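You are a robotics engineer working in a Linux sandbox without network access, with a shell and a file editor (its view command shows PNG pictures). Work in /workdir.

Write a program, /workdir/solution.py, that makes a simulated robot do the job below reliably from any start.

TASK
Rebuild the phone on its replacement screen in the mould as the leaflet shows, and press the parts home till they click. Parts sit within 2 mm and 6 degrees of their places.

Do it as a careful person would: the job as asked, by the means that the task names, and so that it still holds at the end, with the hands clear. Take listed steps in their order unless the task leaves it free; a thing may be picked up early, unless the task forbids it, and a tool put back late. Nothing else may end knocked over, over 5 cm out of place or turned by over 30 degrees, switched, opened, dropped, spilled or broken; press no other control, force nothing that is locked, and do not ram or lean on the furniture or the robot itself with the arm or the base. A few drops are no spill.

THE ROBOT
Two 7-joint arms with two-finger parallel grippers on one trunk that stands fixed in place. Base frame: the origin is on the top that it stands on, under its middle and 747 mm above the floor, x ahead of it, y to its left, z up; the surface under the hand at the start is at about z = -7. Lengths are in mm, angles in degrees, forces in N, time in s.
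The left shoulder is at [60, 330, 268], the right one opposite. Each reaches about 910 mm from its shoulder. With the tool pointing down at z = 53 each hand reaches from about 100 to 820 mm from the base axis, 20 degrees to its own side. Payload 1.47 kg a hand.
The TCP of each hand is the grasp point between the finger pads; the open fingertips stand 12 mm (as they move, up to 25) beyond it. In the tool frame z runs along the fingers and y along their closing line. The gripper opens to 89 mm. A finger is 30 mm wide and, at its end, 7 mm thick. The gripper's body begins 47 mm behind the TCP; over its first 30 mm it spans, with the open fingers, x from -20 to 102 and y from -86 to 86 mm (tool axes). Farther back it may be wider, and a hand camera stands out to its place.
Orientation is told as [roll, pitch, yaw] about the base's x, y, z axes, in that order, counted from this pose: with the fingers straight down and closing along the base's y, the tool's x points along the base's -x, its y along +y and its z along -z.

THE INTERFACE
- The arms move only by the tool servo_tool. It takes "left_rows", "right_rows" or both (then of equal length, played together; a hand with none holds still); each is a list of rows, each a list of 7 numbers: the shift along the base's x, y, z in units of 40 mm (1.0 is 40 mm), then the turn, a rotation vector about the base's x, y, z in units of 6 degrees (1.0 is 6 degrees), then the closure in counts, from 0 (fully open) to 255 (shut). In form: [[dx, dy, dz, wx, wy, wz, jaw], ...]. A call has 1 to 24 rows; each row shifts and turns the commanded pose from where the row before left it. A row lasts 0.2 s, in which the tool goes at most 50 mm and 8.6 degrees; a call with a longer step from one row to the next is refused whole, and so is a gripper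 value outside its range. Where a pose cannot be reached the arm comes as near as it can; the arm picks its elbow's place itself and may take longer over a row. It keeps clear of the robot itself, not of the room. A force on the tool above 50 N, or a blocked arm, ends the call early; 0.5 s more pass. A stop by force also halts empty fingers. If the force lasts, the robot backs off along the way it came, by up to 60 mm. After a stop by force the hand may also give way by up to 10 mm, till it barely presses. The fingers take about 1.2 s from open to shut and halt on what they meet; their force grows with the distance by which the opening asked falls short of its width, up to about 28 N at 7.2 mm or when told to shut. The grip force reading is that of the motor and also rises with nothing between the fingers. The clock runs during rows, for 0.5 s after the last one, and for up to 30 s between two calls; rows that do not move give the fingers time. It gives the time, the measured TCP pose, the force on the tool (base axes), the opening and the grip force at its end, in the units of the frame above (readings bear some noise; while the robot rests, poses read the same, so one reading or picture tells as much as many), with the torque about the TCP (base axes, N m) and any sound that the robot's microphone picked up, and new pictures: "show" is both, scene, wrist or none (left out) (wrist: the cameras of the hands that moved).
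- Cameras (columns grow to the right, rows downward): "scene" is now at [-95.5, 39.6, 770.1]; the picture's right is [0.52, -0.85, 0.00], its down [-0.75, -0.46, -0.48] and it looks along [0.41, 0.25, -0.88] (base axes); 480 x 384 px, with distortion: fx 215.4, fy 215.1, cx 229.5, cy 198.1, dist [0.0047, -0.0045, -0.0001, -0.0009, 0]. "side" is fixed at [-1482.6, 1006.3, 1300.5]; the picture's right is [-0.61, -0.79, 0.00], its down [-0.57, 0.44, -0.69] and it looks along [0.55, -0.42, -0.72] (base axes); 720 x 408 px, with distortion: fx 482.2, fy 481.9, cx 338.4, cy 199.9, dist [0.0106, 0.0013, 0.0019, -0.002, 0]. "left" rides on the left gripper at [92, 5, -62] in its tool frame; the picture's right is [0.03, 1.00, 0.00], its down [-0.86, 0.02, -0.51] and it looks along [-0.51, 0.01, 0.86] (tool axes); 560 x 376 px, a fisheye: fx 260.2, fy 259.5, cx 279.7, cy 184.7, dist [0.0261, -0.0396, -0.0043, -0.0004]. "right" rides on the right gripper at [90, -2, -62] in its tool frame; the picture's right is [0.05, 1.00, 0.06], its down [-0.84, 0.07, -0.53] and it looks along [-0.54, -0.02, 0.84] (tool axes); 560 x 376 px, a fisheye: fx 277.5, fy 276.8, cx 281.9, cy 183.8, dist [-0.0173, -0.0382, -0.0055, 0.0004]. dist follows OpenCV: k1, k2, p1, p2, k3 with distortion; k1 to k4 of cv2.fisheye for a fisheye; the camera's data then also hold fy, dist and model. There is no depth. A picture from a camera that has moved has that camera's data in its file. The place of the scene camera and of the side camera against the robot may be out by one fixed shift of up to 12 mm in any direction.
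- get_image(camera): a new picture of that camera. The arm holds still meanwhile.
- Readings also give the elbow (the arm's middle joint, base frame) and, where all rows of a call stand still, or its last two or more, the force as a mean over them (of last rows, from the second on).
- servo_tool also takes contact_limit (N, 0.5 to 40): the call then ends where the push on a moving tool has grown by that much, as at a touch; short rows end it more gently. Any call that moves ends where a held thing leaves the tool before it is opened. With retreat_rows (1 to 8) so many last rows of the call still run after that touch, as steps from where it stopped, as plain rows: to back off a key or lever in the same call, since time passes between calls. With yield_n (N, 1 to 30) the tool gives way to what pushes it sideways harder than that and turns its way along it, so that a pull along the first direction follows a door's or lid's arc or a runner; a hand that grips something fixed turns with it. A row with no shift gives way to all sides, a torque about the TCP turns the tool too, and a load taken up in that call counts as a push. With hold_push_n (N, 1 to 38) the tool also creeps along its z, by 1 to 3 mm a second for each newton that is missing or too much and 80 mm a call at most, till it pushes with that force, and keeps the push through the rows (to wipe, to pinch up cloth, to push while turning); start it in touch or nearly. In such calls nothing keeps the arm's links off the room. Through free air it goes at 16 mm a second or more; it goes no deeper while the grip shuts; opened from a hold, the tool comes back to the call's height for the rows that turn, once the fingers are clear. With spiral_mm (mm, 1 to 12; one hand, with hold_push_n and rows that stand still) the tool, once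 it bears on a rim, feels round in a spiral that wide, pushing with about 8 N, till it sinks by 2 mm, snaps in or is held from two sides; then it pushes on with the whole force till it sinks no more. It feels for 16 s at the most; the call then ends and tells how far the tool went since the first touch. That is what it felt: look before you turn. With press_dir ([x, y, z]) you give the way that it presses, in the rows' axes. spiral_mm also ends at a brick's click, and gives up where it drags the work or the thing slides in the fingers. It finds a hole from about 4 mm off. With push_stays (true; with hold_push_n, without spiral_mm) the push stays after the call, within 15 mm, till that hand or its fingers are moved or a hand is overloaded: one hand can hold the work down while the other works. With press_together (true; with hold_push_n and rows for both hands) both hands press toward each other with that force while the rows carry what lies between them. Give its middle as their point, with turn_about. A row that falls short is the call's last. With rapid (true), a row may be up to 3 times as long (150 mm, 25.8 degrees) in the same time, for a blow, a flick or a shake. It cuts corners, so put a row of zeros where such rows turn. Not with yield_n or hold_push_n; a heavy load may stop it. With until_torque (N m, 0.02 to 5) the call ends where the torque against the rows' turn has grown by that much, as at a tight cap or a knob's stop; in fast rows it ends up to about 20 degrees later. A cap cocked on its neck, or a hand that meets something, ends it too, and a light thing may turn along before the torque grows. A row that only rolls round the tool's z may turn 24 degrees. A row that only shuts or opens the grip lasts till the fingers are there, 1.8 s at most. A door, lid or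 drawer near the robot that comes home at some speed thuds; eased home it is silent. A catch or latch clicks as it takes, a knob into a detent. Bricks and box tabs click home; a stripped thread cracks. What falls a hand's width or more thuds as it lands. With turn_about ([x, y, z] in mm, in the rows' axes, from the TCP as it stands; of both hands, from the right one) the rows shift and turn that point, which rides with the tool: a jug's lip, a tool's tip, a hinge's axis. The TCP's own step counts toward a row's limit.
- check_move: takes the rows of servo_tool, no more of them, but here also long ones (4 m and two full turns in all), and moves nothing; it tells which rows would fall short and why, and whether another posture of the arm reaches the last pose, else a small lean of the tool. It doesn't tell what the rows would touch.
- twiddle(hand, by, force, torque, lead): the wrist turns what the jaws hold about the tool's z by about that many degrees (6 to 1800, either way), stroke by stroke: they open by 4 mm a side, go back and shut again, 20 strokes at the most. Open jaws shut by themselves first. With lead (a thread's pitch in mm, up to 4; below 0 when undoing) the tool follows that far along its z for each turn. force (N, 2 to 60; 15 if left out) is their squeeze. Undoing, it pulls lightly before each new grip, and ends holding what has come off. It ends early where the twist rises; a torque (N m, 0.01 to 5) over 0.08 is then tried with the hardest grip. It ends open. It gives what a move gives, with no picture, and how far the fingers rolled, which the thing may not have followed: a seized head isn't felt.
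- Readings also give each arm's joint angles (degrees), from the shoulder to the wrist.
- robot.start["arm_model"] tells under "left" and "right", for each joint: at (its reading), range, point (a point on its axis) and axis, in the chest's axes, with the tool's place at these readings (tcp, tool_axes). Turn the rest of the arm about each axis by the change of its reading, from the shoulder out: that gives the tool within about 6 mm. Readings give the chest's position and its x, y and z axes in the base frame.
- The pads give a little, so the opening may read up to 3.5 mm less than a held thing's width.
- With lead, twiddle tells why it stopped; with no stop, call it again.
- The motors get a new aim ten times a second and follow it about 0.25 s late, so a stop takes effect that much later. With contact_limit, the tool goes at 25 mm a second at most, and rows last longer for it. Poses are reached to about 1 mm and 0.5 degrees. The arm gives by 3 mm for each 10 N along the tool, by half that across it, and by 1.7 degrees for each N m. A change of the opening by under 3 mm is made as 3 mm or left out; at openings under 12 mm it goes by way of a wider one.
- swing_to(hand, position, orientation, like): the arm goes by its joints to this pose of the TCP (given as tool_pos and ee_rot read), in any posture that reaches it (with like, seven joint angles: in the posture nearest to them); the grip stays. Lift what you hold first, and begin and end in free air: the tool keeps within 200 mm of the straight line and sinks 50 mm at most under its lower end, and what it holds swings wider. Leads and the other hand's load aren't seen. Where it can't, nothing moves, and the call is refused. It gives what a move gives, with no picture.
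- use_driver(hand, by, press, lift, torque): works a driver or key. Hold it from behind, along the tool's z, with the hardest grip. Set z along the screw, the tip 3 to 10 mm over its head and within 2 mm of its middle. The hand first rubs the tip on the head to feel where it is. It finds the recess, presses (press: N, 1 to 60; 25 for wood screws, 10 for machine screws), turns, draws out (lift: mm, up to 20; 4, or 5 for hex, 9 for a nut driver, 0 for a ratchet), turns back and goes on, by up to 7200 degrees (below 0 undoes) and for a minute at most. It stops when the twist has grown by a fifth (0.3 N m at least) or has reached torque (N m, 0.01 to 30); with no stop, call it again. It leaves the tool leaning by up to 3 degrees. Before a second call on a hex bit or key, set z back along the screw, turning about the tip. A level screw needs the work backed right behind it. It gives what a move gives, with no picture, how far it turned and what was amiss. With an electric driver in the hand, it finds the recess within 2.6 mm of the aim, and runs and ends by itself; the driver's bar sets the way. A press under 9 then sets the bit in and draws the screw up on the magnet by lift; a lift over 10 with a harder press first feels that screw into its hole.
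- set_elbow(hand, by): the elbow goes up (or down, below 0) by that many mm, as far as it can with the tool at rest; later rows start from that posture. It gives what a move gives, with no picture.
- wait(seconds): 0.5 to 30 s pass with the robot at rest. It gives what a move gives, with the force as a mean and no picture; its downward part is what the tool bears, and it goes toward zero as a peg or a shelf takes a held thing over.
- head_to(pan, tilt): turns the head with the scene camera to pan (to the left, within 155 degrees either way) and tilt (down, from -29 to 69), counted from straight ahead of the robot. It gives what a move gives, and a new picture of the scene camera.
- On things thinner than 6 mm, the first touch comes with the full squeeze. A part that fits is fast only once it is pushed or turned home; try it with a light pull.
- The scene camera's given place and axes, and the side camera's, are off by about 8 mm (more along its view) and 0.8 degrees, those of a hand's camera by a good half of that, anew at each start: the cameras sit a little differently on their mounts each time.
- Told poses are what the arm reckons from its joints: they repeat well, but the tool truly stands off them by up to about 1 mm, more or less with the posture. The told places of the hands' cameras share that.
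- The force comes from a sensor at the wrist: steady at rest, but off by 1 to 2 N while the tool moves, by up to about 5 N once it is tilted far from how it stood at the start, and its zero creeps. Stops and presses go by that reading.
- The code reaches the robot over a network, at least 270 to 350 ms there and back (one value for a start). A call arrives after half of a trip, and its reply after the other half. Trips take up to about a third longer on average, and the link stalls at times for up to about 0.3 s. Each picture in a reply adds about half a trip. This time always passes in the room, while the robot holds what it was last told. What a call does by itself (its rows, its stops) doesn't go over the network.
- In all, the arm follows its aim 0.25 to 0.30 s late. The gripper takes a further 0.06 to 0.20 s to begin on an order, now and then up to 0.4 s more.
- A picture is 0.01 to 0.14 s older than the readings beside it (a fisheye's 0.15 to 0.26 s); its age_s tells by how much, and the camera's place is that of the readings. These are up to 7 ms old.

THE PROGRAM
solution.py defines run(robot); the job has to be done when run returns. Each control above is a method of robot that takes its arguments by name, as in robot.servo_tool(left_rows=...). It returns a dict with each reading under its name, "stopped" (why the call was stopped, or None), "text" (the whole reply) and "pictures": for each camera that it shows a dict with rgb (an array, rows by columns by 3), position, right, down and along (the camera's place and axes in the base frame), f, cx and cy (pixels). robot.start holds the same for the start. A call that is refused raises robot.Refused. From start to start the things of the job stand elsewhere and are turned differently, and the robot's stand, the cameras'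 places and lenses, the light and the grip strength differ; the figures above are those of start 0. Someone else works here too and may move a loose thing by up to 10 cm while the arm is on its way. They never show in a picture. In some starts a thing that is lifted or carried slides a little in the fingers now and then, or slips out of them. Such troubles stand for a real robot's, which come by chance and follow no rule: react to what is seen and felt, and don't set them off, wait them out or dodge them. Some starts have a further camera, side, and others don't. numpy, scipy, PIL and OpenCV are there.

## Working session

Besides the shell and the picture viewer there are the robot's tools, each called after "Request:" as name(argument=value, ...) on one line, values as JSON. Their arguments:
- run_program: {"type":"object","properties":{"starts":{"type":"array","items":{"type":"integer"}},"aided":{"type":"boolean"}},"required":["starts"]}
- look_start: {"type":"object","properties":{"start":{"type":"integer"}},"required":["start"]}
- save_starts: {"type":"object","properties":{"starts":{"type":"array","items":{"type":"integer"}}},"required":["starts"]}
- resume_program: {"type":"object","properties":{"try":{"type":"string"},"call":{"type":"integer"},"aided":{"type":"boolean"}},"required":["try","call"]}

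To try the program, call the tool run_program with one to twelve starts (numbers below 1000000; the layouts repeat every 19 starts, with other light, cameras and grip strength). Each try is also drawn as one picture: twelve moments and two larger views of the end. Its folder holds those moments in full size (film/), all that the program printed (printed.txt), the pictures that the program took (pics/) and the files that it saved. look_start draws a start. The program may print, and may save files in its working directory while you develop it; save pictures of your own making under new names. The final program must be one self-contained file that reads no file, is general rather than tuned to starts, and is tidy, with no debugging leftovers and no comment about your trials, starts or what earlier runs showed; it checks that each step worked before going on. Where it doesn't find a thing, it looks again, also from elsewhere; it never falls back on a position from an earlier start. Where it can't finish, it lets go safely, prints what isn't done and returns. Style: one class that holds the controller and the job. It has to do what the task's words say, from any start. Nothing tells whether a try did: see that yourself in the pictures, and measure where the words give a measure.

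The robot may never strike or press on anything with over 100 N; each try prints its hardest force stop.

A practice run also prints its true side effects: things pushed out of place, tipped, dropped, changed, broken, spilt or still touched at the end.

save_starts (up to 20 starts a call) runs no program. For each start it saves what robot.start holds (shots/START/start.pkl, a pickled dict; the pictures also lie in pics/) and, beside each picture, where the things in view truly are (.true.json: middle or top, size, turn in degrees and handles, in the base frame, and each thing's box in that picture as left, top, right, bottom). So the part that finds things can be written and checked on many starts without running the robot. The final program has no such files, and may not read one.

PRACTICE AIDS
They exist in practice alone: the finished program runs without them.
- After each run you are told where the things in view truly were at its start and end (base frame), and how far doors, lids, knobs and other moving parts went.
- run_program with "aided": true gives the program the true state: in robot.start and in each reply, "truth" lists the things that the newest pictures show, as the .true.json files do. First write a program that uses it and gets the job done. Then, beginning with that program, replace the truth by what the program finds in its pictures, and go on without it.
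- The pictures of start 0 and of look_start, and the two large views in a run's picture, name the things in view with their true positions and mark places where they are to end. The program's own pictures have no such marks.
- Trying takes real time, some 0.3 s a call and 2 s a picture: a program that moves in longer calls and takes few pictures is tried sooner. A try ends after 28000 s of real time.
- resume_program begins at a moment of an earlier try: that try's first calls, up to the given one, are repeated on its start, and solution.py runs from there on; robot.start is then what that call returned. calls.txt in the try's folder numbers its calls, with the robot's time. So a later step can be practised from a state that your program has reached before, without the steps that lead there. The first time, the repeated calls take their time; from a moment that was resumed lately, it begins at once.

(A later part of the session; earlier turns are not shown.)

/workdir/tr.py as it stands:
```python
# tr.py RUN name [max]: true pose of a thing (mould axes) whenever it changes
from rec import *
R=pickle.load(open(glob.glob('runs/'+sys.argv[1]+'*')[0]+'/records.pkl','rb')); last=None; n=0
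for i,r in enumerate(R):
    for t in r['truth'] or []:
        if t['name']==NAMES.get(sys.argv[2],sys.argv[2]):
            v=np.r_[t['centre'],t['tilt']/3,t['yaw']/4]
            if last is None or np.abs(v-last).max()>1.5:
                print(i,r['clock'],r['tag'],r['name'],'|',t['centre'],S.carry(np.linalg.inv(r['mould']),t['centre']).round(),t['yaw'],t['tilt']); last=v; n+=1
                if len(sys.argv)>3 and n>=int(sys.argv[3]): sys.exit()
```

```bash
cd /workdir && cat src/p5_find.py
```

```text
    # ---- Finding things ----

    def record(self, tag, name, shots, **more):  # DEV
        import pickle  # DEV
        hand = shots[0].camera  # DEV
        self.records.append(dict(tag=tag, name=name, hand=hand, mount=self.mount[hand].copy(), scale=self.scale, gain=self.gain[hand].copy(), clock=self.reading["clock"], mould=self.mould.get(hand), phone=self.phone.copy(), seated=list(self.seated), truth=self.reading.get("truth"),  # DEV
                                 shots=[dict(lens={k: v for k, v in s.lens.items() if k != "rgb"}, tool=s.tool, opening=s.opening, total=int(s.lens["rgb"].sum())) for s in shots], **more))  # DEV
        pickle.dump(self.records, open("records.pkl", "wb"))  # DEV

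    def view_pose(self, hand, target, wrist, height=55.0, offset=35.0):
        """A pose as near over a place as the arm gets, with the camera on the side that an angle of the wrist gives."""
        distance, bearing = self.polar(hand, target)
        yaw, z = bearing + 180 + wrist, max(target[2] + height, self.mould[hand][2, 3] + 48)
        position = self.around(hand, max(distance, NEAREST), bearing, z) + turn([0, 0, yaw]) @ (offset, 0, 0)
        for arm, nearest, farthest in ((OTHER[hand], NEAREST_OTHER + 25, np.inf), (hand, NEAREST + 5, FARTHEST - 35)):
            distance, bearing = self.polar(arm, position)
            position = self.around(arm, np.clip(distance, nearest, farthest), bearing, z)
        return pose_at(position, yaw)

    def view(self, hand, target, wrist, height=55.0, offset=35.0):
        """A picture of a place from a height, which is kept in the album."""
        shot = self.look(hand, self.view_pose(hand, target, wrist, height, offset))
        self.album.append(SimpleNamespace(hand=hand, picture=shot.lens, tool=shot.tool, opening=shot.opening,
                                          centre=np.array(target), radius=45 + 0.7 * height, handled=[]))
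        return shot

    def two_views(self, hand, target):
        """Pictures of a place from two sides, from which the fingers hide it least."""
        def behind_fingers(wrist):
            x, y, _ = carry(np.linalg.inv(self.view_pose(hand, target, wrist)), target)
            return max(x - max(abs(y) - 25, 0), 0)

        side = 1 if self.wrist_now(hand) > 0 else -1
        return [self.view(hand, target, min(way * np.array([80, 55, 105, 30, 130]), key=behind_fingers))
                for way in (side, -side)]

    def nearer_hand(self, place):
        return min(HANDS, key=lambda hand: self.polar(hand, place)[0])

    def find_mould(self):
        """Finds the mould roughly with the head camera, turning the head and the arms aside if need be."""
        picture = self.robot.start["pictures"]["scene"]
        for pan, bearing in ((0, 10), (35, -20), (-35, 40), (0, 60), (None, None)):
            shot = self.make_shot("scene", picture)
            for peak in self.search(shot, "mould", np.array([280, 0, 15.0]), 520, 6):
                match = self.fit([shot], self.model("mould"), peak.pose, (20, 20, 0.01, 0.01, 0.01, 10), (1, 1))
                print("scene", match.pose[:3, 3].round(), round(yaw_of(match.pose)), round(match.likeness, 2))  # DEV
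                if match.likeness > VERY_LIKE:
                    self.mould = {hand: match.pose.copy() for hand in HANDS}
                    return
            if pan is not None:
                for hand in HANDS:
                    self.park(hand, SIDE[hand] * bearing)
                picture = self.note(self.robot.head_to(pan=pan, tilt=62))["pictures"]["scene"]
        raise RuntimeError("the mould was not found")

    def calibrate(self, hand):
        """Measures the mould, its size and the place of a hand's camera together, from all round and by touch."""
        model, centre = self.model("mould"), self.mould[hand][:3, 3].copy()
        self.make_room(hand, [centre])
        self.jaws(hand, FULL_OPENING)
        side = 1 if self.wrist_now(hand) > 0 else -1
        shots = [self.view(hand, centre, side * wrist, height, offset) for wrist, height, offset in
                 ((135, 110, 10), (85, 60, 30), (30, 130, 20), (-30, 60, 10), (-85, 100, 35), (-135, 60, 10))]
        self.mount[hand] = np.eye(4)
        sightings = []
        for shot in shots:
            guesses = [self.mould[hand]] + [peak.pose for peak in self.search(shot, "mould", centre, 60, 2)]
            match = max((self.fit([shot], model, guess, (10, 10, 10, 0.01, 0.01, 8), (6, 3)) for guess in guesses),
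                        key=lambda match: match.likeness)
            sightings += [(shot.told[:3, :3], match.pose)] * (match.likeness > LIKE)
            print(round(match.likeness, 2), end=" ")  # DEV
        if len(sightings) < 2:
            raise RuntimeError(f"the {hand} hand does not see the mould")
        table = np.vstack([np.c_[np.eye(3), -axes] for axes, _ in sightings] + [0.1 * np.eye(3, 6, 3)])
        places = np.concatenate([pose[:3, 3] for _, pose in sightings] + [np.zeros(3)])
        centre, shift = np.linalg.lstsq(table, places, rcond=None)[0].reshape(2, 3)
        self.mount[hand] = pose_at(shift)
        match = SimpleNamespace(pose=pose_at(centre, yaw_of(sum(pose for _, pose in sightings))))
        for levels in ((6, 4, 2), (1,)):
            match = self.fit(shots, model, match.pose, (12, 12, 12, 0.01, 0.01, 5), levels, calibrate=True, resize=True)
            for shot in shots:
                shot.clear = self.clear_pixels(shot)
        if match.likeness < LIKE:
            raise RuntimeError(f"the {hand} hand does not see the mould")
        self.mould[hand] = match.pose
        self.gain[hand] *= match.gain
        error = self.pad_height(hand) - match.pose[2, 3]
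        self.mould[hand] = raised(match.pose, error)
        self.mount[hand][:3, 3] += shots[0].told[2, :3] * error
        print(self.mould[hand][:3, 3].round(2), round(yaw_of(match.pose), 2), between(np.eye(4), self.mount[hand]).round(2), round(self.scale, 4), round(match.likeness, 2))  # DEV
        self.record("cal", "mould", shots, pose=self.mould[hand])  # DEV

    def pad_height(self, hand):
        """Feels how high the mould's pad is, or its plate where the pad is too near an arm's base."""
        spots = [(self.leaned_in_reach(hand, self.mould[hand] @ pose_at((0, y * self.scale, 50), yaw)), level)
                 for y, level in ((0, 0.0), (40, PLATE), (-40, PLATE)) for yaw in (0, 180)]
        above, level = min(spots, key=lambda spot: self.strain(hand, spot[0]) - spot[1] / 20)
        self.jaws(hand, 0)
        self.travel(hand, above)
        above = self.aim[hand]
        if not self.feel(hand, raised(above, level - 42), 2.0):
            raise RuntimeError(f"the {hand} hand does not feel the mould")
        self.play(hand, [raised(self.tool(hand), 4)] * 3)
        self.feel(hand, raised(self.aim[hand], -9), 0.7)
        height = self.fingertips(self.tool(hand), 0)[:, 2].min() - level * self.scale
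        self.travel(hand, above)
        return height

    def overview(self, x, y, hand=None):
        """A picture from high over a spot on the table."""
        centre = carry(self.mould[self.working], (x, y, PEDESTAL))
        hand = hand or self.nearer_hand(centre)
        self.make_room(hand, [centre])
        self.jaws(hand, FULL_OPENING)
        wrist = 0 if self.polar(hand, centre)[0] < 250 else self.wrist_now(hand).clip(-80, 80)
        return self.view(hand, centre, wrist, 170, -10)

    def in_row(self, name, pose, heading):
        """How well, from 0 to 1, a place for one of the small parts lines up with the others along a heading."""
        others = [stand[:3, 3] for other, stand in self.stands.items() if other not in (name, *SHELLS)]
        along, across, _ = np.abs((np.reshape(others, (-1, 3)) - pose[:3, 3]) @ turn([0, 0, heading])).T
        return min(np.sum(np.clip(1.2 - across / 15, 0, 1) * (along < 220)) / 2.5, 1) * (name not in SHELLS)

    def survey(self):
        """Looks over the rests on both sides of the mould, and notes where each part lies."""
        peaks = {name: [] for name in ORDER}

        def best(name):
            return max((peak.score for peak in peaks[name]), default=0)

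        for x, y in ((-370, 0), (-200, 0), (200, 0), (370, 0), (340, -70), (210, -70), (-210, -70), (-340, -70)):
            if y and min(map(best, ORDER)) > 0.7:
                break
            shot, page = self.overview(x, y), self.album[-1]
            self.record("survey", None, [shot], centre=page.centre)  # DEV
            for name in ORDER:
                if best(name) < 0.88:
                    peaks[name] += self.search(shot, name, page.centre, page.radius, 3)
        self.note_stands({name: found for name, found in peaks.items() if best(name) > 0.4})
        print("survey", self.row_heading, {n: (round(best(n), 2), *self.places[n][:2, 3].round().astype(int).tolist(), round(yaw_of(self.places[n]))) for n in self.places})  # DEV

    def note_stands(self, peaks):
        """Chooses a place for each part among those that look like it; the small parts stand in rows."""
        self.stands = {name: max(found, key=lambda peak: peak.score).pose for name, found in peaks.items()}
        votes = [sum(self.in_row(*stand, heading) for stand in self.stands.items()) for heading in range(180)]
        self.row_heading = np.argmax(sum(np.roll(votes, step) for step in range(-4, 5)))
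        for name, found in peaks.items():
            place = max(found, key=lambda peak: peak.score + 0.2 * self.in_row(name, peak.pose, self.row_heading)).pose
            self.places[name] = self.stands[name] = place
            self.trails[name], self.last_seen[name] = [place[:3, 3]], len(self.album)

    def backdrop(self, hand, pose):
        """What lies under a part that is at the mould."""
        if np.linalg.norm(pose[:3, 3] - self.mould[hand][:3, 3]) < 150:
            return self.model("mould", *self.seated), self.mould[hand] @ self.phone
        return None

    def seat(self, hand, name):
        """Where a part is let go: in its place or, unless it lies the right way up, where it will tip over."""
        phone = self.mould[hand] @ self.phone
        if not self.roll[name]:
            return phone @ pose_at(np.multiply(SEATS[name], self.scale))
        if self.roll[name] == 90:
            return phone @ pose_at((0, 0, PHONE), axes=turn([0, -TOPPLE, 0]))
        brinks = [self.mould[hand] @ pose_at(np.r_[np.multiply(BRINK, sides), POST + 0.5] * self.scale, 90)
                  for sides in ((-1, -1), (1, -1), (-1, 1), (1, 1))]
        return max(brinks, key=lambda brink: min(240, *(self.polar(arm, brink[:3, 3])[0] for arm in HANDS)))

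    def each_way_up(self, name):
        """Sets a part's model on each of the faces in turn that the part may have landed on."""
        for self.roll[name] in ROLLS.get(name, (0,)) if self.carried[name] or self.misses[name] else (0,):
            yield self.model(name)

    def shows_colour(self, shots, name, pose):
        """Tells whether the middle of a small part is coloured, as it is on the top alone."""
        top = self.model(name).corners[:, 2].max()
        points = carry(pose, lattice((-1, -1, top), (1, 1, top), (3, 3, 1)))[None]
        return any(np.ptp(self.sample(shot, points)[0].mean((0, 1))) > 22 for shot in shots)

    def measure_phone(self, hand, shots):
        """Measures the mould anew, and where the phone lies in its play."""
        built = self.model("mould", *self.seated)
        whole = self.fit(shots, built, self.mould[hand], (1, 1, 0.3, 0.01, 0.01, 0.5), (3, 2))
        if whole.likeness < LIKE:
            print("   mould unlike", round(whole.likeness, 2))  # DEV
            return
        self.mould[hand] = whole.pose
        if "frame" in self.seated and len(shots) > 1:
            phone = self.fit(shots, self.model(*self.seated), whole.pose @ self.phone,
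                             (0.7, 0.7, 0.01, 0.01, 0.01, 0.7), (2, 1), (self.model("mould"), whole.pose))
            if phone.visible > 0.4 and phone.likeness > LIKE:
                self.phone = np.linalg.inv(whole.pose) @ phone.pose

    def settle_fit(self, shots, name, guess, spread, backdrop, tilt=(12, 12)):
        """Fits a part at the slope of a guess, or at another slope where that matches clearly better."""
        model = self.model(name)
        levels = (3, 2, 1) if np.ptp(model.corners[:, :2], axis=0).min() > 15 else (2, 1)
        level = self.fit(shots, model, guess, (*spread[:3], 0.01, 0.01, spread[3]), levels, backdrop)
        sloping = self.fit(shots, model, guess, (*spread[:3], *tilt, spread[3]), (2, 1), backdrop, start=level.pose)
        return sloping if sloping.likeness > level.likeness + 0.02 else level

    def headings(self, name, pose):
        """A pose found from above, and its reverse for a part on its side, which looks the same both ways."""
        return [pose, pose @ pose_at((0, 0, 0), 180)][:1 + (self.roll[name] == 90)]

    def pick_out(self, shots, name, guess, backdrop):
        """Matches of a part anywhere near a guess in two pictures, at any height."""
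        model, matches, coarse = self.model(name), [], 2 if name in POCKETED else 3
        pad = self.mould[shots[0].camera][2, 3]
        for shot, other in (shots, shots[::-1]):
            eye = self.eye(shot)[:3, 3]
            for peak in self.search(shot, name, guess[:3, 3], 30, 2):
                ray = peak.pose[:3, 3] - eye
                poses = [pose_at(eye + ray * (pad + z - eye[2]) / ray[2], yaw_of(heading))
                         for z in np.arange(MAT, HOVER, 3.0) for heading in self.headings(name, peak.pose)]
                pose = max(poses, key=lambda pose: self.compare(other, model, pose, coarse).likeness)
                matches.append(self.settle_fit(shots, name, pose, (4, 4, 4, 12), backdrop))
        return matches

    def pale_level(self, shot, centre):
        """The brightness that parts a rest's dark top from its pale pedestals, round a place in a picture."""
        seen, clear = self.sample(shot, centre + lattice((-40, -40, 0), (40, 40, 0), (21, 21, 1))[None], 2)
        greys = seen[(clear > 0) & (np.ptp(seen, axis=-1) < 15), 1]
        return 1.45 * np.clip(np.percentile(np.r_[greys, 50], 40), 50, 80) + 5

    def least_credit(self, hand, name):
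        """How well a match has to fit; more is asked of the first sight of a part, above all off the pedestals."""
        if self.carried[name] or name in SHELLS:
            return LIKE
        return max(SURE + 0.12 * self.fallen(hand, name) - 0.03 * len(self.misses[name]), LIKE)

    def locate(self, hand, name, tracked):
        """Measures a part from close by. Gives its likeness, or 0 unless it is about where it was thought to be.

        A part that has been tracked so far is not given up for one poor look.
        """
        laid_in, last, roll = self.at_seat(hand, name), self.places.pop(name), self.roll[name]
        guess, middle = levelled(last), last[:3, 3]
        self.make_room(hand, [middle, self.mould[hand][:3, 3]])
        shots = self.two_views(hand, middle)
        self.close_shots = [(shot, self.pale_level(shot, middle)) for shot in shots]
        if self.backdrop(hand, guess):
            self.measure_phone(hand, [self.without(shot, name, guess) for shot in shots])
        backdrop, matches = self.backdrop(hand, guess), []
        for model in self.each_way_up(name):
            body = model.boxes[0].mean(0) * (1, 1, 0) * self.scale
            guesses = [guess, guess @ pose_at(body, model.symmetry / 2) @ pose_at(-body)] + [last] * (tilt_of(last) > 6)
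            matches += [self.settle_fit(shots, name, pose, (4, 4, 4, 15), backdrop) for pose in guesses]
        if max(match.credit - 0.15 * bool(match.roll) for match in matches) < VERY_LIKE:
            matches += [match for _ in self.each_way_up(name) for match in self.pick_out(shots, name, guess, backdrop)]
        for match in matches:
            self.roll[name] = match.roll
            match.credit -= self.look_alike(name, match.pose)
            if match.credit > LIKE and name in POCKETED and match.roll != 90:
                match.credit -= 0.25 * (self.shows_colour(shots, name, match.pose) == bool(match.roll))
            if match.credit > LIKE and match.roll:
                match.credit -= self.seen_before(hand, name, match)
            askew = laid_in and abs(wrap(yaw_of(match.pose) - yaw_of(guess), self.model(name).symmetry)) > 25
            match.score = match.credit - apart(match.pose[:3, 3], middle) / 300 - 0.05 * bool(match.roll) - 0.15 * askew
        best = max(matches, key=lambda match: match.score)
        print(" locate", name, hand, best.roll or "", {r: round(max(m.credit for m in matches if m.roll == r), 2) for r in {m.roll for m in matches}}, len(matches), "off guess", between(guess, best.pose).round(1), "z", round(best.pose[2, 3] - self.mould[hand][2, 3], 2))  # DEV
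        self.record("locate", name, shots, guess=guess, pose=best.pose, likeness=best.likeness, roll=best.roll)  # DEV
        self.roll[name], self.matches = best.roll, matches  # DEV
        self.places[name], self.roll[name] = best.pose, best.roll
        stayed = tracked and best.roll == roll != 0 and np.linalg.norm(best.pose[:3, 3] - middle) < 3
        if best.credit + 0.2 * stayed < self.least_credit(hand, name):
            self.misses[name].append(middle)
            self.places[name], self.roll[name] = last, roll
            if len(self.misses[name]) > 1 and not tracked:
                del self.places[name]
            return 0.0
        self.carried[name] |= self.fallen(hand, name)
        if not self.carried[name]:
            self.stands[name] = best.pose
            self.rest_rise = (best.pose[2, 3] - self.mould[hand][2, 3] - PEDESTAL) * (name not in SHELLS)
        for page in self.album:
            page.handled.append((name, best.pose))
        return best.credit * (apart(best.pose[:3, 3], middle) < 25)

    def old_shot(self, page):
        """The picture on a page of the album, less the parts that have been handled since."""
        shot = self.make_shot(page.hand, page.picture, page.tool, page.opening)
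        for name, pose in page.handled:
            shot = self.without(shot, name, pose, 2.5)
        return shot

    def look_alike(self, name, pose):
        """What speaks against a match at a bare pedestal, sunk in the phone, or where the fingers found nothing."""
        middle, rolled = pose[:3, 3], bool(self.roll[name])
        blanks = 0.3 * rolled * sum(apart(blank, middle) < 3 for blank in self.blanks)
        if any(self.carried[other] and apart(stand[:3, 3], middle) < 8 for other, stand in self.stands.items()):
            return blanks + (0.4 if rolled else 0.2) * (name not in SHELLS)
        (x, y, z), backdrop = self.on_table(middle), self.backdrop(self.working, pose)
        sunk = abs(x) < 60 and abs(y) < 28 and z < (SEATS["battery"][2] - 0.7 if rolled else -2.5)
        return blanks + 0.4 * bool(sunk or (rolled and backdrop and self.overlap(middle[None], *backdrop)[0] > 2))

    def seen_before(self, hand, name, match, earlier=None):
        """What speaks against a match for a lost part: that the same was there to be seen before the loss."""
        middle = match.pose[:3, 3]
        pages = [page for page in self.album[:self.last_seen[name]] if apart(page.centre, middle) < page.radius]
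        if not (self.carried[name] or match.roll) or not (earlier or pages):
            return 0.0
        before = self.fit([earlier or self.old_shot(pages[-1])], self.model(name), match.pose,
                          (2, 2, 0.01, 0.01, 0.01, 3), (2, 1), self.backdrop(hand, match.pose))
        return max(before.likeness * np.sqrt(before.visible) - match.likeness + 0.35, 0)

    def second_looks(self, name):
        """Pictures of where a lost part may be, each with its page and, if there is one, the same view before."""
        pages = self.album[:self.last_seen[name]]
        numbers = []
        for point in self.trails[name]:
            numbers += [k for k, page in enumerate(pages) if apart(page.centre, point) < page.radius - 10][:-3:-1]
        numbers += [k for k, page in enumerate(pages) if page.radius > 150][:4]
        for page in (pages[k] for k in dict.fromkeys(numbers)):
            self.make_room(page.hand, [page.centre])
            self.jaws(page.hand, np.clip(page.opening, 0, FULL_OPENING))
            yield self.look(page.hand, page.tool), page, self.old_shot(page)
        for x, y in product(range(-450, 451, 150), (-90, 60)):
            yield self.overview(x, y), self.album[-1], None

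    def sightings(self, name, shot, page, earlier):
        """Where a picture seems to show a lost part: a score, a pose and a roll for each place."""
        mould = self.mould[page.hand][:3, 3]
        for model in self.each_way_up(name):
            peaks = self.search(shot, name, np.r_[page.centre[:2], mould[2] + TRAY], page.radius, 4, earlier)
            if apart(page.centre, mould) < page.radius + 40:
                peaks += self.search(shot, name, mould + (0, 0, PHONE), 70, 2, earlier)
            for peak in peaks:
                match = max((self.settle_fit([shot], name, pose, (4, 4, 4, 12), self.backdrop(page.hand, pose))
                             for pose in self.headings(name, peak.pose)), key=lambda match: match.credit)
                doubts = bool(model.roll) + 2 * sum(apart(miss, match.pose[:3, 3]) < 20 for miss in self.misses[name])
                astray = min((apart(point, match.pose[:3, 3]) for point in self.trails[name]), default=0)
                score = match.credit + peak.bonus - 0.1 * doubts - min(astray / 600, 0.35)
                if not self.carried[name] and match.credit > LIKE:
                    score += 0.3 * self.in_row(name, match.pose, self.row_heading)
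                if score > 0.3:
                    score -= self.look_alike(name, match.pose) + self.seen_before(page.hand, name, match, earlier)
                    yield score, match.pose, model.roll

    def look_round(self, name):
        """Looks for a lost part back along its way and then all over the mat, less choosy with each picture."""
        best = (0.3, None, 0)
        for count, (shot, page, earlier) in enumerate(self.second_looks(name)):
            best = max([best, *self.sightings(name, shot, page, earlier)], key=lambda sighting: sighting[0])
            self.record("again", name, [shot] + [earlier] * bool(earlier), centre=page.centre, radius=page.radius, pose=best[1], handled=list(page.handled))  # DEV
            if best[0] > 0.97 - 0.02 * count:
                break
        if best[1] is None:
            raise LookupError(f"the {name} was not found")
        print("   sighting", count, round(best[0], 2), best[1][:3, 3].round(), best[2])  # DEV
        self.places[name], self.roll[name] = best[1:]
```

```bash
cd /workdir && cat src/p1b_consts.py && sed -n 100,160p src/p2_helpers.py && python3 u89.py 071_start3991 motor 60 | cut -c1-220
```

```text
SEATS = {
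    "mould": (0, 0, 0), "screen": (0, 0, 0), "frame": (0, 0, 2.1), "main board": (40.2, 0, 3.3),
    "camera": (50.4, 16.4, 3.3), "earpiece": (51.7, 0, 3.3), "socket board": (-47.3, 5.8, 3.3),
    "motor": (-46.8, -20, 3.3), "loudspeaker": (-47.3, 5.8, 5.4), "battery": (-6.8, 0, 3.3),
    "shield": (33.9, 0, 6.0), "cover": (0, 0, 5.4),
}
ORDER = ("screen", "frame", "main board", "camera", "earpiece", "socket board", "motor", "loudspeaker",
         "battery", "shield", "cover")
SHELLS = ("screen", "frame", "cover")
UNCLIPPED = ("screen", "earpiece", "motor")
POCKETED = ("camera", "earpiece", "motor")
THIN = ("main board", "socket board", "shield")
# The angles about its long axis at which a part may come to lie when it falls.
ROLLS = {"camera": (0, 180, 90), "earpiece": (0, 180, 90), "motor": (0, 180, 90),
         "socket board": (0, 180), "loudspeaker": (0, 180), "shield": (0, 180)}
SYMMETRY = {"camera": 90, "earpiece": 180, "motor": 1}
# The weight of colour against brightness for the parts that only their colours give away.
VIVID = {"camera": 10.0, "shield": 5.0, "cover": 6.0}
# The level beyond which white is glare on a plain, glossy part.
GLOSSY = {"cover": 44}

# The tool's yaw and place on a part, the width between the pads, and how far the tips go under the part's bottom.
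# The corners of a pedestal stand out beside the long edges of its part, so the grips by the ends come first.
GRIPS = {
    "screen": [(0, x, 0, 57, 3) for x in (0, -18, 18)],
    "frame": [(0, x, 0, 57, 2) for x in (0, -18, 18)],
    "main board": [(0, -15, 0, 51, 1.7), (90, -6.3, 9, 18.6, 1.7)],
    "camera": [(0, 0, 0, 10.5, 0.6), (90, 0, 0, 10.5, 0.6)],
    "earpiece": [(90, 0, -4, 7, 0.6), (0, 0, 0, 13.5, 0.8)],
    "socket board": [(0, 0, 0, 34.8, 2), (90, 0, 0, 17.2, 1.7)],
    "motor": [(90, 0, 7, 9.7, 0.4), (0, 0, 0, 9.7, 0.4)],
    "loudspeaker": [(0, 0, 0, 32.8, 0.8), (90, 0, 0, 17.2, 0.7)],
    "battery": [(0, 0, 0, 46.4, -0.3), (90, 0, 0, 58, -0.3)],
    "shield": [(0, -12.5, 0, 50.4, 1.5), (90, 0, -4, 18.2, 1.5)],
    "cover": [(0, x, 0, 57, 0.8) for x in (0, -18, 18)],
}
# A part that meets its clip at the phone's end while it is still held jolts the loose parts out of their pockets.
LEAST_FALL = {"loudspeaker": 4.2}
# The yaw and the place of the shut fingers where they press a part and miss its neighbours.
PRESSES = {
    "frame": (0, -6, 0), "main board": (90, -6, 0), "camera": (0, -8, 0), "earpiece": (0, -10, 0),
    "socket board": (90, 0, 0), "motor": (90, 0, 8), "loudspeaker": (90, 0, 0), "shield": (90, 0, 0),
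}

# Heights over the mould's pad.
MAT, TRAY, PLATE, PEDESTAL, PHONE, POST, HOVER, CARRY = -21.0, -15.5, -12.0, -7.0, 5.0, 7.2, 12.0, 16.0
# A small part turns over as it falls from here, where its middle is just beyond the edge of one of the mould's posts.
BRINK = (44.8, 38.3)
# A part that stands on its side falls on its back when it is let go at this slope.
TOPPLE = 35.0

HANDS = ("left", "right")
OTHER = {"left": "right", "right": "left"}
SIDE = {"left": 1, "right": -1}
FULL_OPENING = 88.8
FINGER_WIDTH, FINGER_END = 30.0, 7.0
# The wrist's height over the TCP, and its distances from its own and from the other arm's base.
WRIST_HEIGHT, NEAREST, FARTHEST, NEAREST_OTHER = 225.0, 210.0, 715.0, 202.0
MOUNT_SPREAD = (6.0, 6.0, 6.0, 0.5, 0.5, 0.5)
ARM_WOBBLE = (0.15, 0.15, 0.15, 0.06, 0.06, 0.06, 0.0)
LIKE, SURE, VERY_LIKE = 0.55, 0.68, 0.75
# The lean of fingers that push a part from behind, and how deep those that drag it by its top are aimed.
WEDGE, SLIDE_DEPTH = 25.0, 1.5
LIGHT_PRESS, FULL_PRESS = 8.0, 37.0
# What a move that fails, or a fit that goes astray, may raise.
SETBACKS = (RuntimeError, ValueError, cv2.error)
    return np.array([(x + radius * np.cos(a + k * np.pi / 2), y + radius * np.sin(a + k * np.pi / 2))
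                     for k, (x, y) in enumerate(centres) for a in arc])


def at_height(corners, z):
    return np.c_[corners, np.full(len(corners), z)]


def lattice(low, high, counts):
    """Points that fill a box."""
    return np.stack(np.meshgrid(*map(np.linspace, low, high, counts)), -1).reshape(-1, 3)


class PhoneBuilder:
    """The controller of the robot and the job that it does."""

    def __init__(self, robot):
        self.robot = robot
        self.reading = robot.start
        self.aim = {hand: self.tool(hand) for hand in HANDS}
        self.jaw = {hand: 0 for hand in HANDS}
        self.scales = {hand: 1.0 for hand in HANDS}
        self.mount = {camera: np.eye(4) for camera in HANDS + ("scene",)}
        self.gain = {camera: np.ones(3, np.float32) for camera in self.mount}
        self.models = {}
        self.mould = {}
        self.phone = np.eye(4)
        self.places = {}
        self.stands = {}
        self.row_heading = 0.0
        self.rest_rise = 0.0
        self.album = []
        self.close_shots = []
        self.last_seen = {name: 0 for name in ORDER}
        self.trails = {name: [] for name in ORDER}
        self.misses = {name: [] for name in ORDER}
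        self.roll = {name: 0 for name in SHAPES}
        self.carried = {name: False for name in ORDER}
        self.seated = []
        self.attempts = 0
        self.tried = []
        self.blanks = []
        self.clip_sounds = []
        self.working = HANDS[0]
        self.records = []  # DEV
        self.drift = []  # DEV

    @property
    def scale(self):
        """The size of the phone against its drawing, as the working hand measures it."""
        return self.scales[self.working]

    @property
    def clicked(self):
        """Tells whether the part at work has been heard to click, and not to pop out again since."""
        return bool(self.clip_sounds) and self.clip_sounds[-1] != "pop"
0 r 0.93 358 -131 -7 0 T(357,-131,-4,0) | (0,180,0,210,0,0,4.2,0) r0.0 ll0.89 dn-0.5 w9.6 LET GO S11 0.87  ~
1 r 0.53 18 -1 2 0 T(-28,-9,5,180) |   
2 r 0.54 18 0 1 0  | S10 0.94  ~
3 l 0.46 -47 27 4 90 T(-29,-8,5,180) | S13 0.72  ~
4 l 0.90 -32 -2 4 0  | (0,180,0,150,0,0,4.2,0) r10.8 rest4 t25 -1.1 slid 11/10  ~
5 l 0.65 -33 0 0 0 T(-30,-13,5,180) |   ~
6 l 0.66 -33 0 0 0  | S15 0.67  ~
7 l 0.75 -130 87 -21 180 T(-30,-15,5,180) | !left hand cannot reach noway16 ~
8 l 0.75 -130 87 -21 180  | !left hand cannot reach noway16 ~
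9 l 0.75 -130 88 -21 180  | !left hand cannot reach noway16 ~
10 l 0.74 -130 87 -21 180  | S3 0.92  ~
11 l 0.85 -115 -4 -16 180  | !left hand cannot reach noway16 ~
12 l 0.83 -115 -5 -16 180  | !left hand cannot reach noway16 ~
13 l 0.83 -115 -5 -16 180  | rest5 t25 8.94 !something is in way of noway16 ~
14 l 0.83 -119 -15 -14 90 T(-30,-13,5,180) | (0,180,-13,0,0,0,0.1,35) r8.1 ll0.06 ! is no longer seen whe  
15 r 0.59 -122 -14 -9 180 T(-30,-14,5,180) | S17 0.66  ~
16 l 0.23 -61 -17 6 90  | S12 0.74  ~
17 r 0.88 -283 -118 -21 90  |   
```

```bash
cd /workdir && tail -30 runs/071_start3991/log.txt | cut -c1-260; tail -5 runs/071_start3991/printed.txt; echo ----; python3 u89.py 071_start3995 motor 60 | cut -c1-220; tail -5 runs/071_start3995/printed.txt; cat e_drop2.py
```

```text
  no way (1, 0, 13, 180, 0, 0, 0.2, 0)
  no way (1, 0, -9, 180, 0, 0, 0.2, 0)
  no way (0, 0, -17, 180, 0, 0, 0.0, 0)
  no way (0, 180, 17, 0, 0, 0, 0.0, 0)
  no way (1, 180, -9, 0, 0, 0, 0.2, 0)
  no way (1, 180, 13, 0, 0, 0, 0.2, 0)
  no way (0, 180, -17, 180, 0, 0, 0.3, 0)
  no way (1, 0, -9, 0, 0, 0, 0.2, 0)
  no way (0, 0, 0, 0, 0, 0, 0.0, 0)
  no way (0, 180, 0, 180, 0, 0, 0.0, 0)
  no way (1, 180, -9, 180, 0, 0, 0.2, 0)
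  no way (0, 0, 17, 180, 0, 0, 0.3, 0)
  no way (0, 180, -17, 0, 0, 0, 0.3, 0)
  no way (1, 0, 9, 0, 0, 0, 0.2, 0)
  no way (1, 0, 17, 180, 0, 0, 0.2, 0)
Trying again: the left hand cannot reach the loudspeaker.
!!! NOT SEATED loudspeaker lab: too many steps
Stopped: lab end. Not done: motor, loudspeaker, battery, shield, cover.
     | 4649.5 left hand out of reach, approached as far as the arm can: row 1 (row 1: the arm would meet the robot's body; short by 20.0 mm and 0.0 degrees)
     | 4651.0 left hand out of reach, approached as far as the arm can: row 3 (row 3: the arm would meet the robot's body; short by 5.0 mm and 0.0 degrees)
     | 4652.0 left hand out of reach, approached as far as the arm can: row 1 (row 1: the arm would meet the robot's body; short by 5.0 mm and 0.0 degrees)
     | 4653.1 left hand out of reach, approached as far as the arm can: row 1 (row 1: the arm would meet the robot's body; short by 20.0 mm and 0.0 degrees)
     | 4654.5 left hand out of reach, approached as far as the arm can: row 3 (row 3: the arm would meet the robot's body; short by 5.0 mm and 0.0 degrees)
     | 4655.6 left hand out of reach, approached as far as the arm can: row 1 (row 1: the arm would meet the robot's body; short by 5.0 mm and 0.0 degrees)
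     | 4656.6 left hand out of reach, approached as far as the arm can: row 1 (row 1: the arm would meet the robot's body; short by 20.0 mm and 0.0 degrees)
     | 4658.1 left hand out of reach, approached as far as the arm can: row 3 (row 3: the arm would meet the robot's body; short by 5.0 mm and 0.0 degrees)
     | 4659.2 left hand out of reach, approached as far as the arm can: row 1 (row 1: the arm would meet the robot's body; short by 5.0 mm and 0.0 degrees)
     | 4660.2 left hand out of reach, approached as far as the arm can: row 1 (row 1: the arm would meet the robot's body; short by 38.0 mm and 5.0 degrees)
     | 4661.3 left hand out of reach, approached as far as the arm can: row 1 (row 1: the arm would meet the robot's body; short by 38.0 mm and 5.0 degrees)
END 4661.3 6
!!! NOT SEATED motor lab: too many steps
!!! NOT SEATED loudspeaker lab: too many steps
Stopped: lab end. Not done: motor, loudspeaker, battery, shield, cover.
END 4661.3 6
----
0 l 0.89 388 -169 -7 0 T(388,-169,-5,0) | (0,180,0,75,0,0,4.3,0) r0.0 ll0.87 dn0.2 w9.6 LET GO S4 0.92  
1 l 0.54 325 -34 -10 180  |   ~
2 l 0.66 315 -23 10 90  | (0,180,-13,0,0,0,0.1,35) r0.0 ll0.07 ! is no longer seen whe  ~
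3 l 0.55 317 -34 -17 90  |   
4 l 0.54 325 -30 -17 90  | S4 0.9  
5 l 0.54 256 -144 -14 90  | S10 0.77  ~
6 l 0.47 198 -102 -10 180  | S5 0.89  ~
7 l 0.53 310 -69 -17 90  | S11 0.76  ~
8 l 0.57 -32 0 0 0  | S11 0.76  ~
9 l 0.56 33 12 4 180  | (0,0,0,30,0,0,0.0,0) r10.3 rest4 t25 0.18 slid 10/10  ~
10 r 0.55 18 -1 0 0  |   ~
11 r 0.55 18 -1 -1 0  | S12 0.85  ~
12 l 0.52 249 -48 -4 90  | S6 0.86  ~
13 l 0.42 231 -8 -13 90  | S12 0.75  ~
14 l 0.51 210 10 8 180  | S12 0.75  ~
15 l 0.50 188 -121 -11 180  | S13 0.9  ~
16 r 0.87 325 -150 -13 90  | (0,180,0,0,-24,0,3.6,11) r0.0 ll0.08 ! is no longer seen whe  
17 l 0.61 326 -151 -15 90  |   
!!! NOT SEATED earpiece lab: too many steps
!!! NOT SEATED motor lab: too many steps
Stopped: lab end. Not done: earpiece, motor, battery, shield, cover.
END 4494.2 6


class PhoneBuilder(PhoneBuilder):
    cut = False
    dropped = ()

    def bring(self, hand, name, grip, width):
        self.cut = name not in self.dropped and name in POCKETED
        self.dropped += (name,)
        return super().bring(hand, name, grip, width)

    def play(self, hand, poses, show=None, **options):
        if self.cut:
            self.cut = False
            rng = np.random.default_rng(int(self.reading["clock"] * 10))
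            k = int(rng.integers(2, len(poses) - 3))
            rows = self.rows_to(hand, poses[:k + 3])
            for row in rows[k - 1:]:
                row[6] = int(255 * (1 - (self.opening(hand) + 10) / FULL_OPENING))
            if len(rows) > 24:
                self.note(self.robot.servo_tool(**{hand + "_rows": rows[:-24]}))
            self.note(self.robot.servo_tool(**{hand + "_rows": rows[-24:]}))
            self.aim[hand] = self.tool(hand)
            self.jaw[hand] = rows[-1][6]
            print("LET GO ON PURPOSE", k, len(poses))
            return False
        return super().play(hand, poses, show, **options)

    def advance(self, name, steps):
        if len(steps) > 18: raise LookupError("lab: too many steps")
        return super().advance(name, steps)

    def install(self, name, *a):
        if name == "battery": raise LookupError("lab end")
        try:
            super().install(name, *a)
        except (RuntimeError, LookupError) as e:
            print("!!! NOT SEATED", name, e)
            if name in ("screen", "frame"): raise
            self.recover(self.working); self.roll[name] = 0; self.places.pop(name, None)
```

```bash
cd /workdir && cat src/p4_motion.py
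```

```text
    # ---- Arms ----

    def tool(self, hand):
        """The measured pose of a TCP; its axes are those of the base when the fingers point down at yaw 0."""
        axes = Rotation.from_euler("xyz", self.reading[hand + "_ee_rot"], degrees=True).as_matrix()
        return pose_at(self.reading[hand + "_tool_pos"], axes=axes)

    def opening(self, hand):
        return float(self.reading[hand + "_gripper_width"])

    def force(self, hand):
        return np.array(self.reading[hand + "_force"], float)

    def joints(self, hand):
        return np.array(self.reading[hand + "_joint angles"], float)

    def shoulder(self, hand):
        return np.array(self.robot.start["arm_model"][hand]["point"][0][:2], float)

    def polar(self, hand, position):
        """The distance and the bearing of a place from a shoulder."""
        x, y = np.asarray(position)[:2] - self.shoulder(hand)
        return float(np.hypot(x, y)), float(np.degrees(np.arctan2(y, x)))

    def around(self, hand, distance, bearing, z):
        return np.r_[self.shoulder(hand) + distance * turn([0, 0, bearing])[:2, 0], z]

    def wrist_for(self, hand, pose):
        """The angle of the last joint that a pose takes with the elbow up, counted like a yaw."""
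        return wrap(yaw_of(pose) - self.polar(hand, pose[:3, 3])[1] + 180)

    def wrist_now(self, hand):
        joint = SIDE[hand] * self.joints(hand)[6]
        return joint + wrap(self.wrist_for(hand, self.aim[hand]) - joint)

    def note(self, reply):
        """Keeps the readings of a reply, and the sounds of clips that take or let go."""
        self.reading = reply
        self.clip_sounds += re.findall("snap|click|pop", str(reply.get("heard")))
        for line in reply["text"].split("\n"):  # DEV
            if not line.startswith(("left_", "right_", "chest", "head", "clock", "stops so far")) and "joints allow" not in line and "as much as was asked" not in line:  # DEV
                print("     |", reply["clock"], line.replace("the force on the tool changed by as much as was asked; the commanded pose now lies on the row's line, as far along as the tool got", "touch")[:260])  # DEV
        return reply

    def rows_to(self, hand, poses):
        rows, last = [], self.aim[hand]
        for pose in poses:
            spin = Rotation.from_matrix(pose[:3, :3] @ last[:3, :3].T).as_rotvec(degrees=True)
            rows.append([float(v) for v in np.r_[(pose[:3, 3] - last[:3, 3]) / 40, spin / 6]] + [self.jaw[hand]])
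            last = pose
        return rows

    def play(self, hand, poses, show=None, **options):
        """Takes a hand through poses, one a row. Tells whether it got to the last."""
        for first in range(0, len(poses), 24):
            chunk = poses[first:first + 24]
            if show and first + 24 >= len(poses):
                options["show"] = show
            reply = self.note(self.robot.servo_tool(**{hand + "_rows": self.rows_to(hand, chunk)}, **options))
            self.aim[hand] = chunk[-1].copy()
            short = "out of reach" in reply["text"] and np.abs(between(chunk[-1], self.tool(hand))).max() > 1.5
            if reply["stopped"] or short:
                self.aim[hand] = self.tool(hand)
                return False
        return True

    @staticmethod
    def line(start, end, stride):
        """Poses that lead straight from one pose to another."""
        twist = between(start, end)
        count = int(max(np.linalg.norm(twist[:3]) / stride, np.linalg.norm(twist[3:]) / min(8.0, stride))) + 1
        return [moved(start, twist * k / count) for k in range(1, count + 1)]

    def wrist_room(self, hand, wrist, margin=0.0):
        """The nearest place to a given one where a wrist has room beside both arms' bases."""
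        for arm, nearest in ((OTHER[hand], NEAREST_OTHER), (hand, NEAREST)):
            distance, bearing = self.polar(arm, wrist)
            wrist = self.around(arm, max(distance, nearest + margin), bearing, wrist[2])
        return wrist

    def leaned_in_reach(self, hand, pose, margin=1.0):
        """A pose leaned about its fingertips away from an arm's base, as far as the wrist needs there."""
        pivot = carry(pose, (0, 0, -22))
        for _ in range(3):
            wrist = carry(pose, (0, 0, WRIST_HEIGHT))
            axis = np.cross(unit(wrist - pivot), unit(self.wrist_room(hand, wrist, margin) - pivot))
            pose = pose_at(pivot, axes=turn(np.degrees(axis))) @ pose_at(-pivot) @ pose
        return pose

    def crossing(self, hand, start, end, wrist, stride):
        """Poses from one pose to another that keep off the arms' bases and the stop of the last joint."""
        bearings = [self.polar(hand, pose[:3, 3])[1] for pose in (start, end)]
        yaws = yaw_of(start) + np.array([0, bearings[1] - bearings[0] + self.wrist_for(hand, end) - wrist])
        track = np.linspace(*[np.r_[carry(pose, (0, 0, WRIST_HEIGHT))[:2], pose[2, 3], yaw,
                                    between(pose_at(pose[:3, 3], yaw), pose)[3:]]
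                              for pose, yaw in zip((start, end), yaws)], 101)
        track[:, :3] = [self.wrist_room(hand, place) for place in track[:, :3]]
        steps = np.diff(track, axis=0)
        effort = np.r_[0, np.cumsum(np.maximum(np.linalg.norm(steps[:, :3], axis=1) / stride
                                               + np.linalg.norm(steps[:, 4:], axis=1) * 4 / stride,
                                               np.linalg.norm(steps[:, 3:], axis=1) / 7.5) + 1e-9)]
        marks = np.linspace(0, effort[-1], int(effort[-1]) + 2)[1:-1]
        poses = []
        for row in np.array([np.interp(marks, effort, column) for column in track.T]).T:
            axes = turn([0, 0, row[3]]) @ turn(row[4:])
            poses.append(pose_at(row[:3] - WRIST_HEIGHT * axes[:, 2] * (1, 1, 0), axes=axes))
        return poses + self.line(poses[-1] if poses else start, end, 1.05 * stride)

    def route(self, hand, goal, height, start=None, stride=40.0):
        """Poses that lead up to a height if need be, across and down to a goal."""
        wrist = self.wrist_now(hand) if start is None else self.wrist_for(hand, start)
        start = self.aim[hand] if start is None else start
        above_start, above_goal = start.copy(), goal.copy()
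        above_start[2, 3], above_goal[2, 3] = max(start[2, 3], height), max(goal[2, 3], height)
        poses = self.line(start, above_start, 20.0) if start[2, 3] < height else []
        poses += self.crossing(hand, above_start, above_goal, wrist, stride)
        return poses + ([above_goal] + self.line(above_goal, goal, 15.0) if goal[2, 3] < height else [])

    def can_go(self, hand, poses):
        """Asks the arm whether it can go to a pose over the work, and from there straight through some more."""
        there = self.route(hand, poses[0], 0)
        reply = self.robot.check_move(**{hand + "_rows": self.rows_to(hand, there[::len(there) // 8 + 1] + poses)})
        return "would fall short" not in reply["text"]

    def back_off(self, hand):
        """Takes a hand up and away from an arm's base, where the robot holds it back for being too near."""
        free = self.leaned_in_reach(hand, raised(self.aim[hand], 3), 25.0)
        poses = self.line(self.aim[hand], free, 3.0) + self.line(free, raised(free, 30), 5.0)
        if not self.play(hand, poses, contact_limit=15.0):
            position = self.aim[hand][:3, 3]
            outward = unit(position[:2] - self.shoulder(self.nearer_hand(position)))
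            free = pose_at((*50 * outward, 30)) @ self.aim[hand]
            self.play(hand, self.line(self.aim[hand], free, 5.0), contact_limit=8.0)

    def swing(self, hand, pose):
        """Takes an arm by its joints to a pose, with the elbow up."""
        bearing = self.polar(hand, pose[:3, 3])[1]
        like = [-SIDE[hand] * bearing, -15, 0, 140, 0, 55, SIDE[hand] * self.wrist_for(hand, pose)]
        try:
            self.note(self.robot.swing_to(hand=hand, position=[float(v) for v in pose[:3, 3]],
                                          orientation=[0.0, 0.0, yaw_of(pose)], like=[float(v) for v in like]))
        except self.robot.Refused as refusal:
            print("swing refused", refusal)  # DEV
            return False
        self.aim[hand] = self.tool(hand) if self.reading["stopped"] else pose.copy()
        return not self.reading["stopped"]

    def jaws(self, hand, opening):
        jaw = int(round(255 * (1 - opening / FULL_OPENING)))
        if jaw != self.jaw[hand]:
            self.jaw[hand] = jaw
            self.play(hand, [self.aim[hand]] * 2)

    def feel(self, hand, goal, stride=1.0):
        """Moves a hand slowly toward a pose. Tells whether it touched something on the way."""
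        self.play(hand, self.line(self.aim[hand], goal, stride) + [goal] * 2, contact_limit=2.0)
        if not self.reading["stopped"] and np.abs(between(goal, self.tool(hand))).max() > 2.5:
            self.aim[hand] = self.tool(hand)
            raise RuntimeError(f"the {hand} hand does not get to its place")
        return bool(self.reading["stopped"])

    def travel(self, hand, goal, show=None):
        """Takes an empty hand over the work to a pose and lets it come to rest. Tells whether it got there."""
        pad = self.mould[hand][2, 3]
        height = pad + (150 if self.aim[hand][2, 3] > pad + 250 else 47)
        arrived = self.play(hand, self.route(hand, goal, height) + [goal] * (4 if show else 2), show)
        if self.reading["stopped"]:
            raise RuntimeError(f"the {hand} hand was stopped: {self.reading['stopped']}")
        if not arrived:
            self.back_off(hand)
        self.drift.append((hand[0], *(self.tool(hand) - self.aim[hand])[:3, 3].round(1).tolist()))  # DEV
        self.trim(hand)
        return arrived

    def trim(self, hand):
        """Draws the reckoned aim toward the pose of a hand at rest in free air, as sums of rows drift."""
        self.aim[hand] = moved(self.aim[hand], between(self.aim[hand], self.tool(hand)) / 2)

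    def shot(self, hand):
        return self.make_shot(hand, self.reading["pictures"][hand], self.tool(hand), self.opening(hand))

    def look(self, hand, goal):
        """A picture from a pose, or from as near to it as the arm gets."""
        if not self.travel(hand, goal, show="wrist"):
            self.play(hand, [self.aim[hand]] * 4, show="wrist")
        return self.shot(hand)

    def on_table(self, points):
        """Places in the mould's axes: x runs along the table, and y back toward the leaflet and the wall."""
        return carry(np.linalg.inv(self.mould[self.working]), points)

    def strain(self, hand, pose):
        """How awkward a pose is for an arm; infinite where it is out of reach."""
        reach, room = (self.polar(arm, carry(pose, (0, 0, WRIST_HEIGHT)))[0] for arm in (hand, OTHER[hand]))
        wrist = abs(self.wrist_for(hand, pose))
        if not NEAREST < reach < FARTHEST or room < NEAREST_OTHER or wrist > 165 or tilt_of(pose) > TOPPLE + 1:
            return np.inf
        body = carry(pose, [(-120, 0, 60), (-60, 0, 60), (0, 25, 30), (0, -25, 30)])
        gap = min(self.polar(arm, point)[0] for arm in HANDS for point in body[1:])
        inward = np.degrees(pose[:2, 2] @ unit(self.shoulder(hand) - pose[:2, 3]))
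        straight_wrist = inward - np.interp(reach, (350, 700), (9, 32))
        excess = np.array([tilt_of(pose), straight_wrist, reach - 670, 120 - gap, wrist - 120,
                           self.on_table(body[0])[1] - 130])
        return float(np.maximum(excess, 0) @ (0.12, 0.5, 0.08, 0.2, 0.04, 0.02))

    def twist(self, hand):
        """How far the upper arm or the forearm is rolled away from the posture with the elbow up."""
        return np.abs(self.joints(hand)[[2, 4]] * (1, 0.6)).max()

    def raise_elbow(self, hand):
        """Brings an elbow that has drifted aside back up, so that it does not swing out into the room."""
        if self.twist(hand) > 25:
            with suppress(self.robot.Refused):
                self.note(self.robot.set_elbow(hand=hand, by=200))
                print("   elbow", hand, round(self.twist(hand)), between(self.aim[hand], self.tool(hand)).round(1))  # DEV

    def parking(self, hand, places):
        """The cost and the bearing of the best way to keep an arm clear of the other one's work at some places."""
        work = np.concatenate([np.linspace(self.shoulder(OTHER[hand]), place[:2], 8) for place in places])
        now = self.polar(hand, self.aim[hand][:3, 3])[1]
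        options = []
        for bearing in SIDE[hand] * np.arange(-60, 111, 10):
            gaps = np.array([np.linalg.norm(work - self.around(hand, distance, bearing, 0)[:2], axis=1).min()
                             for distance in (300, -85)])
            x, y, _ = self.on_table([self.around(hand, 300, angle, 0) for angle in np.linspace(now, bearing, 10)]).T
            excess = np.r_[(300, 220) - gaps, y.max() - max(200, y[0] + 1), abs(x[-1]) - 520, abs(bearing - now)]
            options.append((np.maximum(excess, 0) @ (1 / 15, 1 / 30, 1 / 3, 1 / 100, 1 / 1000), bearing))
        return min(options)

    def park(self, hand, bearing=None):
        """Lifts a hand high over the work, draws it in with its elbow up, and feels its way round to a bearing."""
        self.raise_elbow(hand)
        now = SIDE[hand] * max(SIDE[hand] * self.polar(hand, self.aim[hand][:3, 3])[1], -60)
        wrist = float(np.clip(self.wrist_now(hand), -80, 80))
        low, high, aside = (pose_at(self.around(hand, 300, angle, z), angle + 180 + wrist)
                            for angle, z in ((now, 370), (now, 470), (now if bearing is None else bearing, 470)))
        for _ in range(3):
            height = self.aim[hand][2, 3]
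            if height < 350 and not self.play(hand, self.route(hand, low, min(height + 40, 370))):
                self.back_off(hand)
        if np.abs(between(self.aim[hand], high)).max() > 5:
            self.play(hand, self.route(hand, high, 0) + [high] * 2)
        if self.twist(hand) > 35:
            self.swing(hand, high)
        if np.abs(between(self.aim[hand], aside)).max() > 5:
            self.play(hand, self.route(hand, aside, 0), contact_limit=15.0)
            if self.reading["stopped"]:
                self.play(hand, self.route(hand, high, 0, stride=10.0)[:4])

    def make_room(self, hand, places):
        """Parks the other arm away from where a hand is going to work."""
        self.working = hand
        self.park(OTHER[hand], self.parking(OTHER[hand], places)[1])
        self.raise_elbow(hand)
        if self.twist(hand) > 55:
            self.park(hand)
```

```bash
cd /workdir && grep -n "out of reach" runs/071_start3991/log.txt | head -12 | cut -c1-240; n=$(grep -n "out of reach" runs/071_start3991/log.txt | head -1 | cut -d: -f1); sed -n "$((n-6)),$((n))p" runs/071_start3991/log.txt | cut -c1-200; grep -c "out of reach" runs/07*/log.txt runs/062*/log.txt runs/059*/log.txt | grep -v ":0"
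```

```text
1:     | 6.7 right hand out of reach, approached as far as the arm can: row 1
6:     | 116.5 left hand out of reach, approached as far as the arm can: row 11 (row 11: the arm would meet the robot's body; short by 7.0 mm and 1.0 degrees)
13:     | 275.1 left hand out of reach, approached as far as the arm can: row 1
21:     | 318.9 left hand out of reach, approached as far as the arm can: row 1
23:     | 325.1 left hand out of reach, approached as far as the arm can: row 1
29:     | 369.4 left hand out of reach, approached as far as the arm can: row 1
35:     | 406.9 left hand out of reach, approached as far as the arm can: row 1
40:     | 421.3 left hand out of reach, approached as far as the arm can: row 1
58:     | 569.1 right hand out of reach, approached as far as the arm can: row 1
60:     | 578.2 right hand out of reach, approached as far as the arm can: row 1
75:     | 702.2 right hand out of reach, approached as far as the arm can: row 1
77:     | 728.6 left hand out of reach, approached as far as the arm can: row 1
runs/071_start3990/log.txt:11
runs/071_start3991/log.txt:672
runs/071_start3992/log.txt:30
runs/071_start3993/log.txt:23
runs/071_start3994/log.txt:25
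runs/071_start3995/log.txt:94
runs/071_start3996/log.txt:85
runs/071_start3998/log.txt:15
runs/071_start4001/log.txt:31
runs/071_start4003/log.txt:43
runs/071_start4006/log.txt:32
runs/071_start4007/log.txt:25
runs/062_start3002/log.txt:88
runs/062_start3003/log.txt:28
runs/062_start3004/log.txt:18
runs/062_start3005/log.txt:54
runs/062_start3007/log.txt:62
runs/062_start3009/log.txt:19
runs/062_start3010/log.txt:55
runs/062_start3011/log.txt:28
runs/062_start3013/log.txt:18
runs/062_start3015/log.txt:22
runs/062_start3016/log.txt:22
runs/062_start3024/log.txt:17
runs/059_start1020/log.txt:3
runs/059_start2008/log.txt:5sed: invalid option -- '5'
Usage: sed [OPTION]... {script-only-if-no-other-script} [input-file]...

  -n, --quiet, --silent
                 suppress automatic printing of pattern space
      --debug
                 annotate program execution
  -e script, --expression=script
                 add the script to the commands to be executed
  -f script-file, --file=script-file
                 add the contents of script-file to the commands to be executed
  --follow-symlinks
                 follow symlinks when processing in place
  -i[SUFFIX], --in-place[=SUFFIX]
                 edit files in place (makes backup if SUFFIX supplied)
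  -l N, --line-length=N
                 specify the desired line-wrap length for the 'l' command
  --posix
                 disable all GNU extensions.
  -E, -r, --regexp-extended
                 use extended regular expressions in the script
                 (for portability use POSIX -E).
  -s, --separate
                 consider files as separate rather than as a single,
                 continuous long stream.
      --sandbox
                 operate in sandbox mode (disable e/r/w commands).
  -u, --unbuffered
                 load minimal amounts of data from the input files and flush
                 the output buffers more often
  -z, --null-data
                 separate lines by NUL characters
      --help     display this help and exit
      --version  output version information and exit

If no -e, --expression, -f, or --file option is given, then the first
non-option argument is taken as the sed script to interpret.  All
remaining arguments are names of input files; if no input files are
specified, then the standard input is read.

GNU sed home page: <https://www.gnu.org/software/sed/>.
General help using GNU software: <https://www.gnu.org/gethelp/>.
```

```bash
cd /workdir && python3 tr.py 071_start3995 motor 12 | cut -c1-200; ls runs/071_start3995 | head; tail -3 runs/071_start3991/calls.txt | cut -c1-600
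```

```text
5 224.2 survey None | [138.0, -102.0, 9.0] [ 378. -165.   -5.] -97.0 0
58 1279.0 locate earpiece | [139.0, -104.0, 9.0] [ 380. -164.   -5.] -97.0 0
63 1406.5 locate earpiece | [138.0, -107.0, 9.0] [ 383. -165.   -5.] -96.0 0
68 1529.1 locate earpiece | [134.0, -108.0, 9.0] [ 384. -169.   -5.] -96.0 0
70 1573.1 locate earpiece | [134.0, -110.0, 9.0] [ 386. -169.   -5.] -96.0 0
79 1781.8 locate earpiece | [134.0, -112.0, 9.0] [ 388. -169.   -5.] -95.0 0
calls.txt
film
film.png
log.txt
pics
printed.txt
records.pkl
solution.py
1901 4659.2 s servo_tool
1902 4660.2 s servo_tool
1903 4661.3 s servo_tool
```

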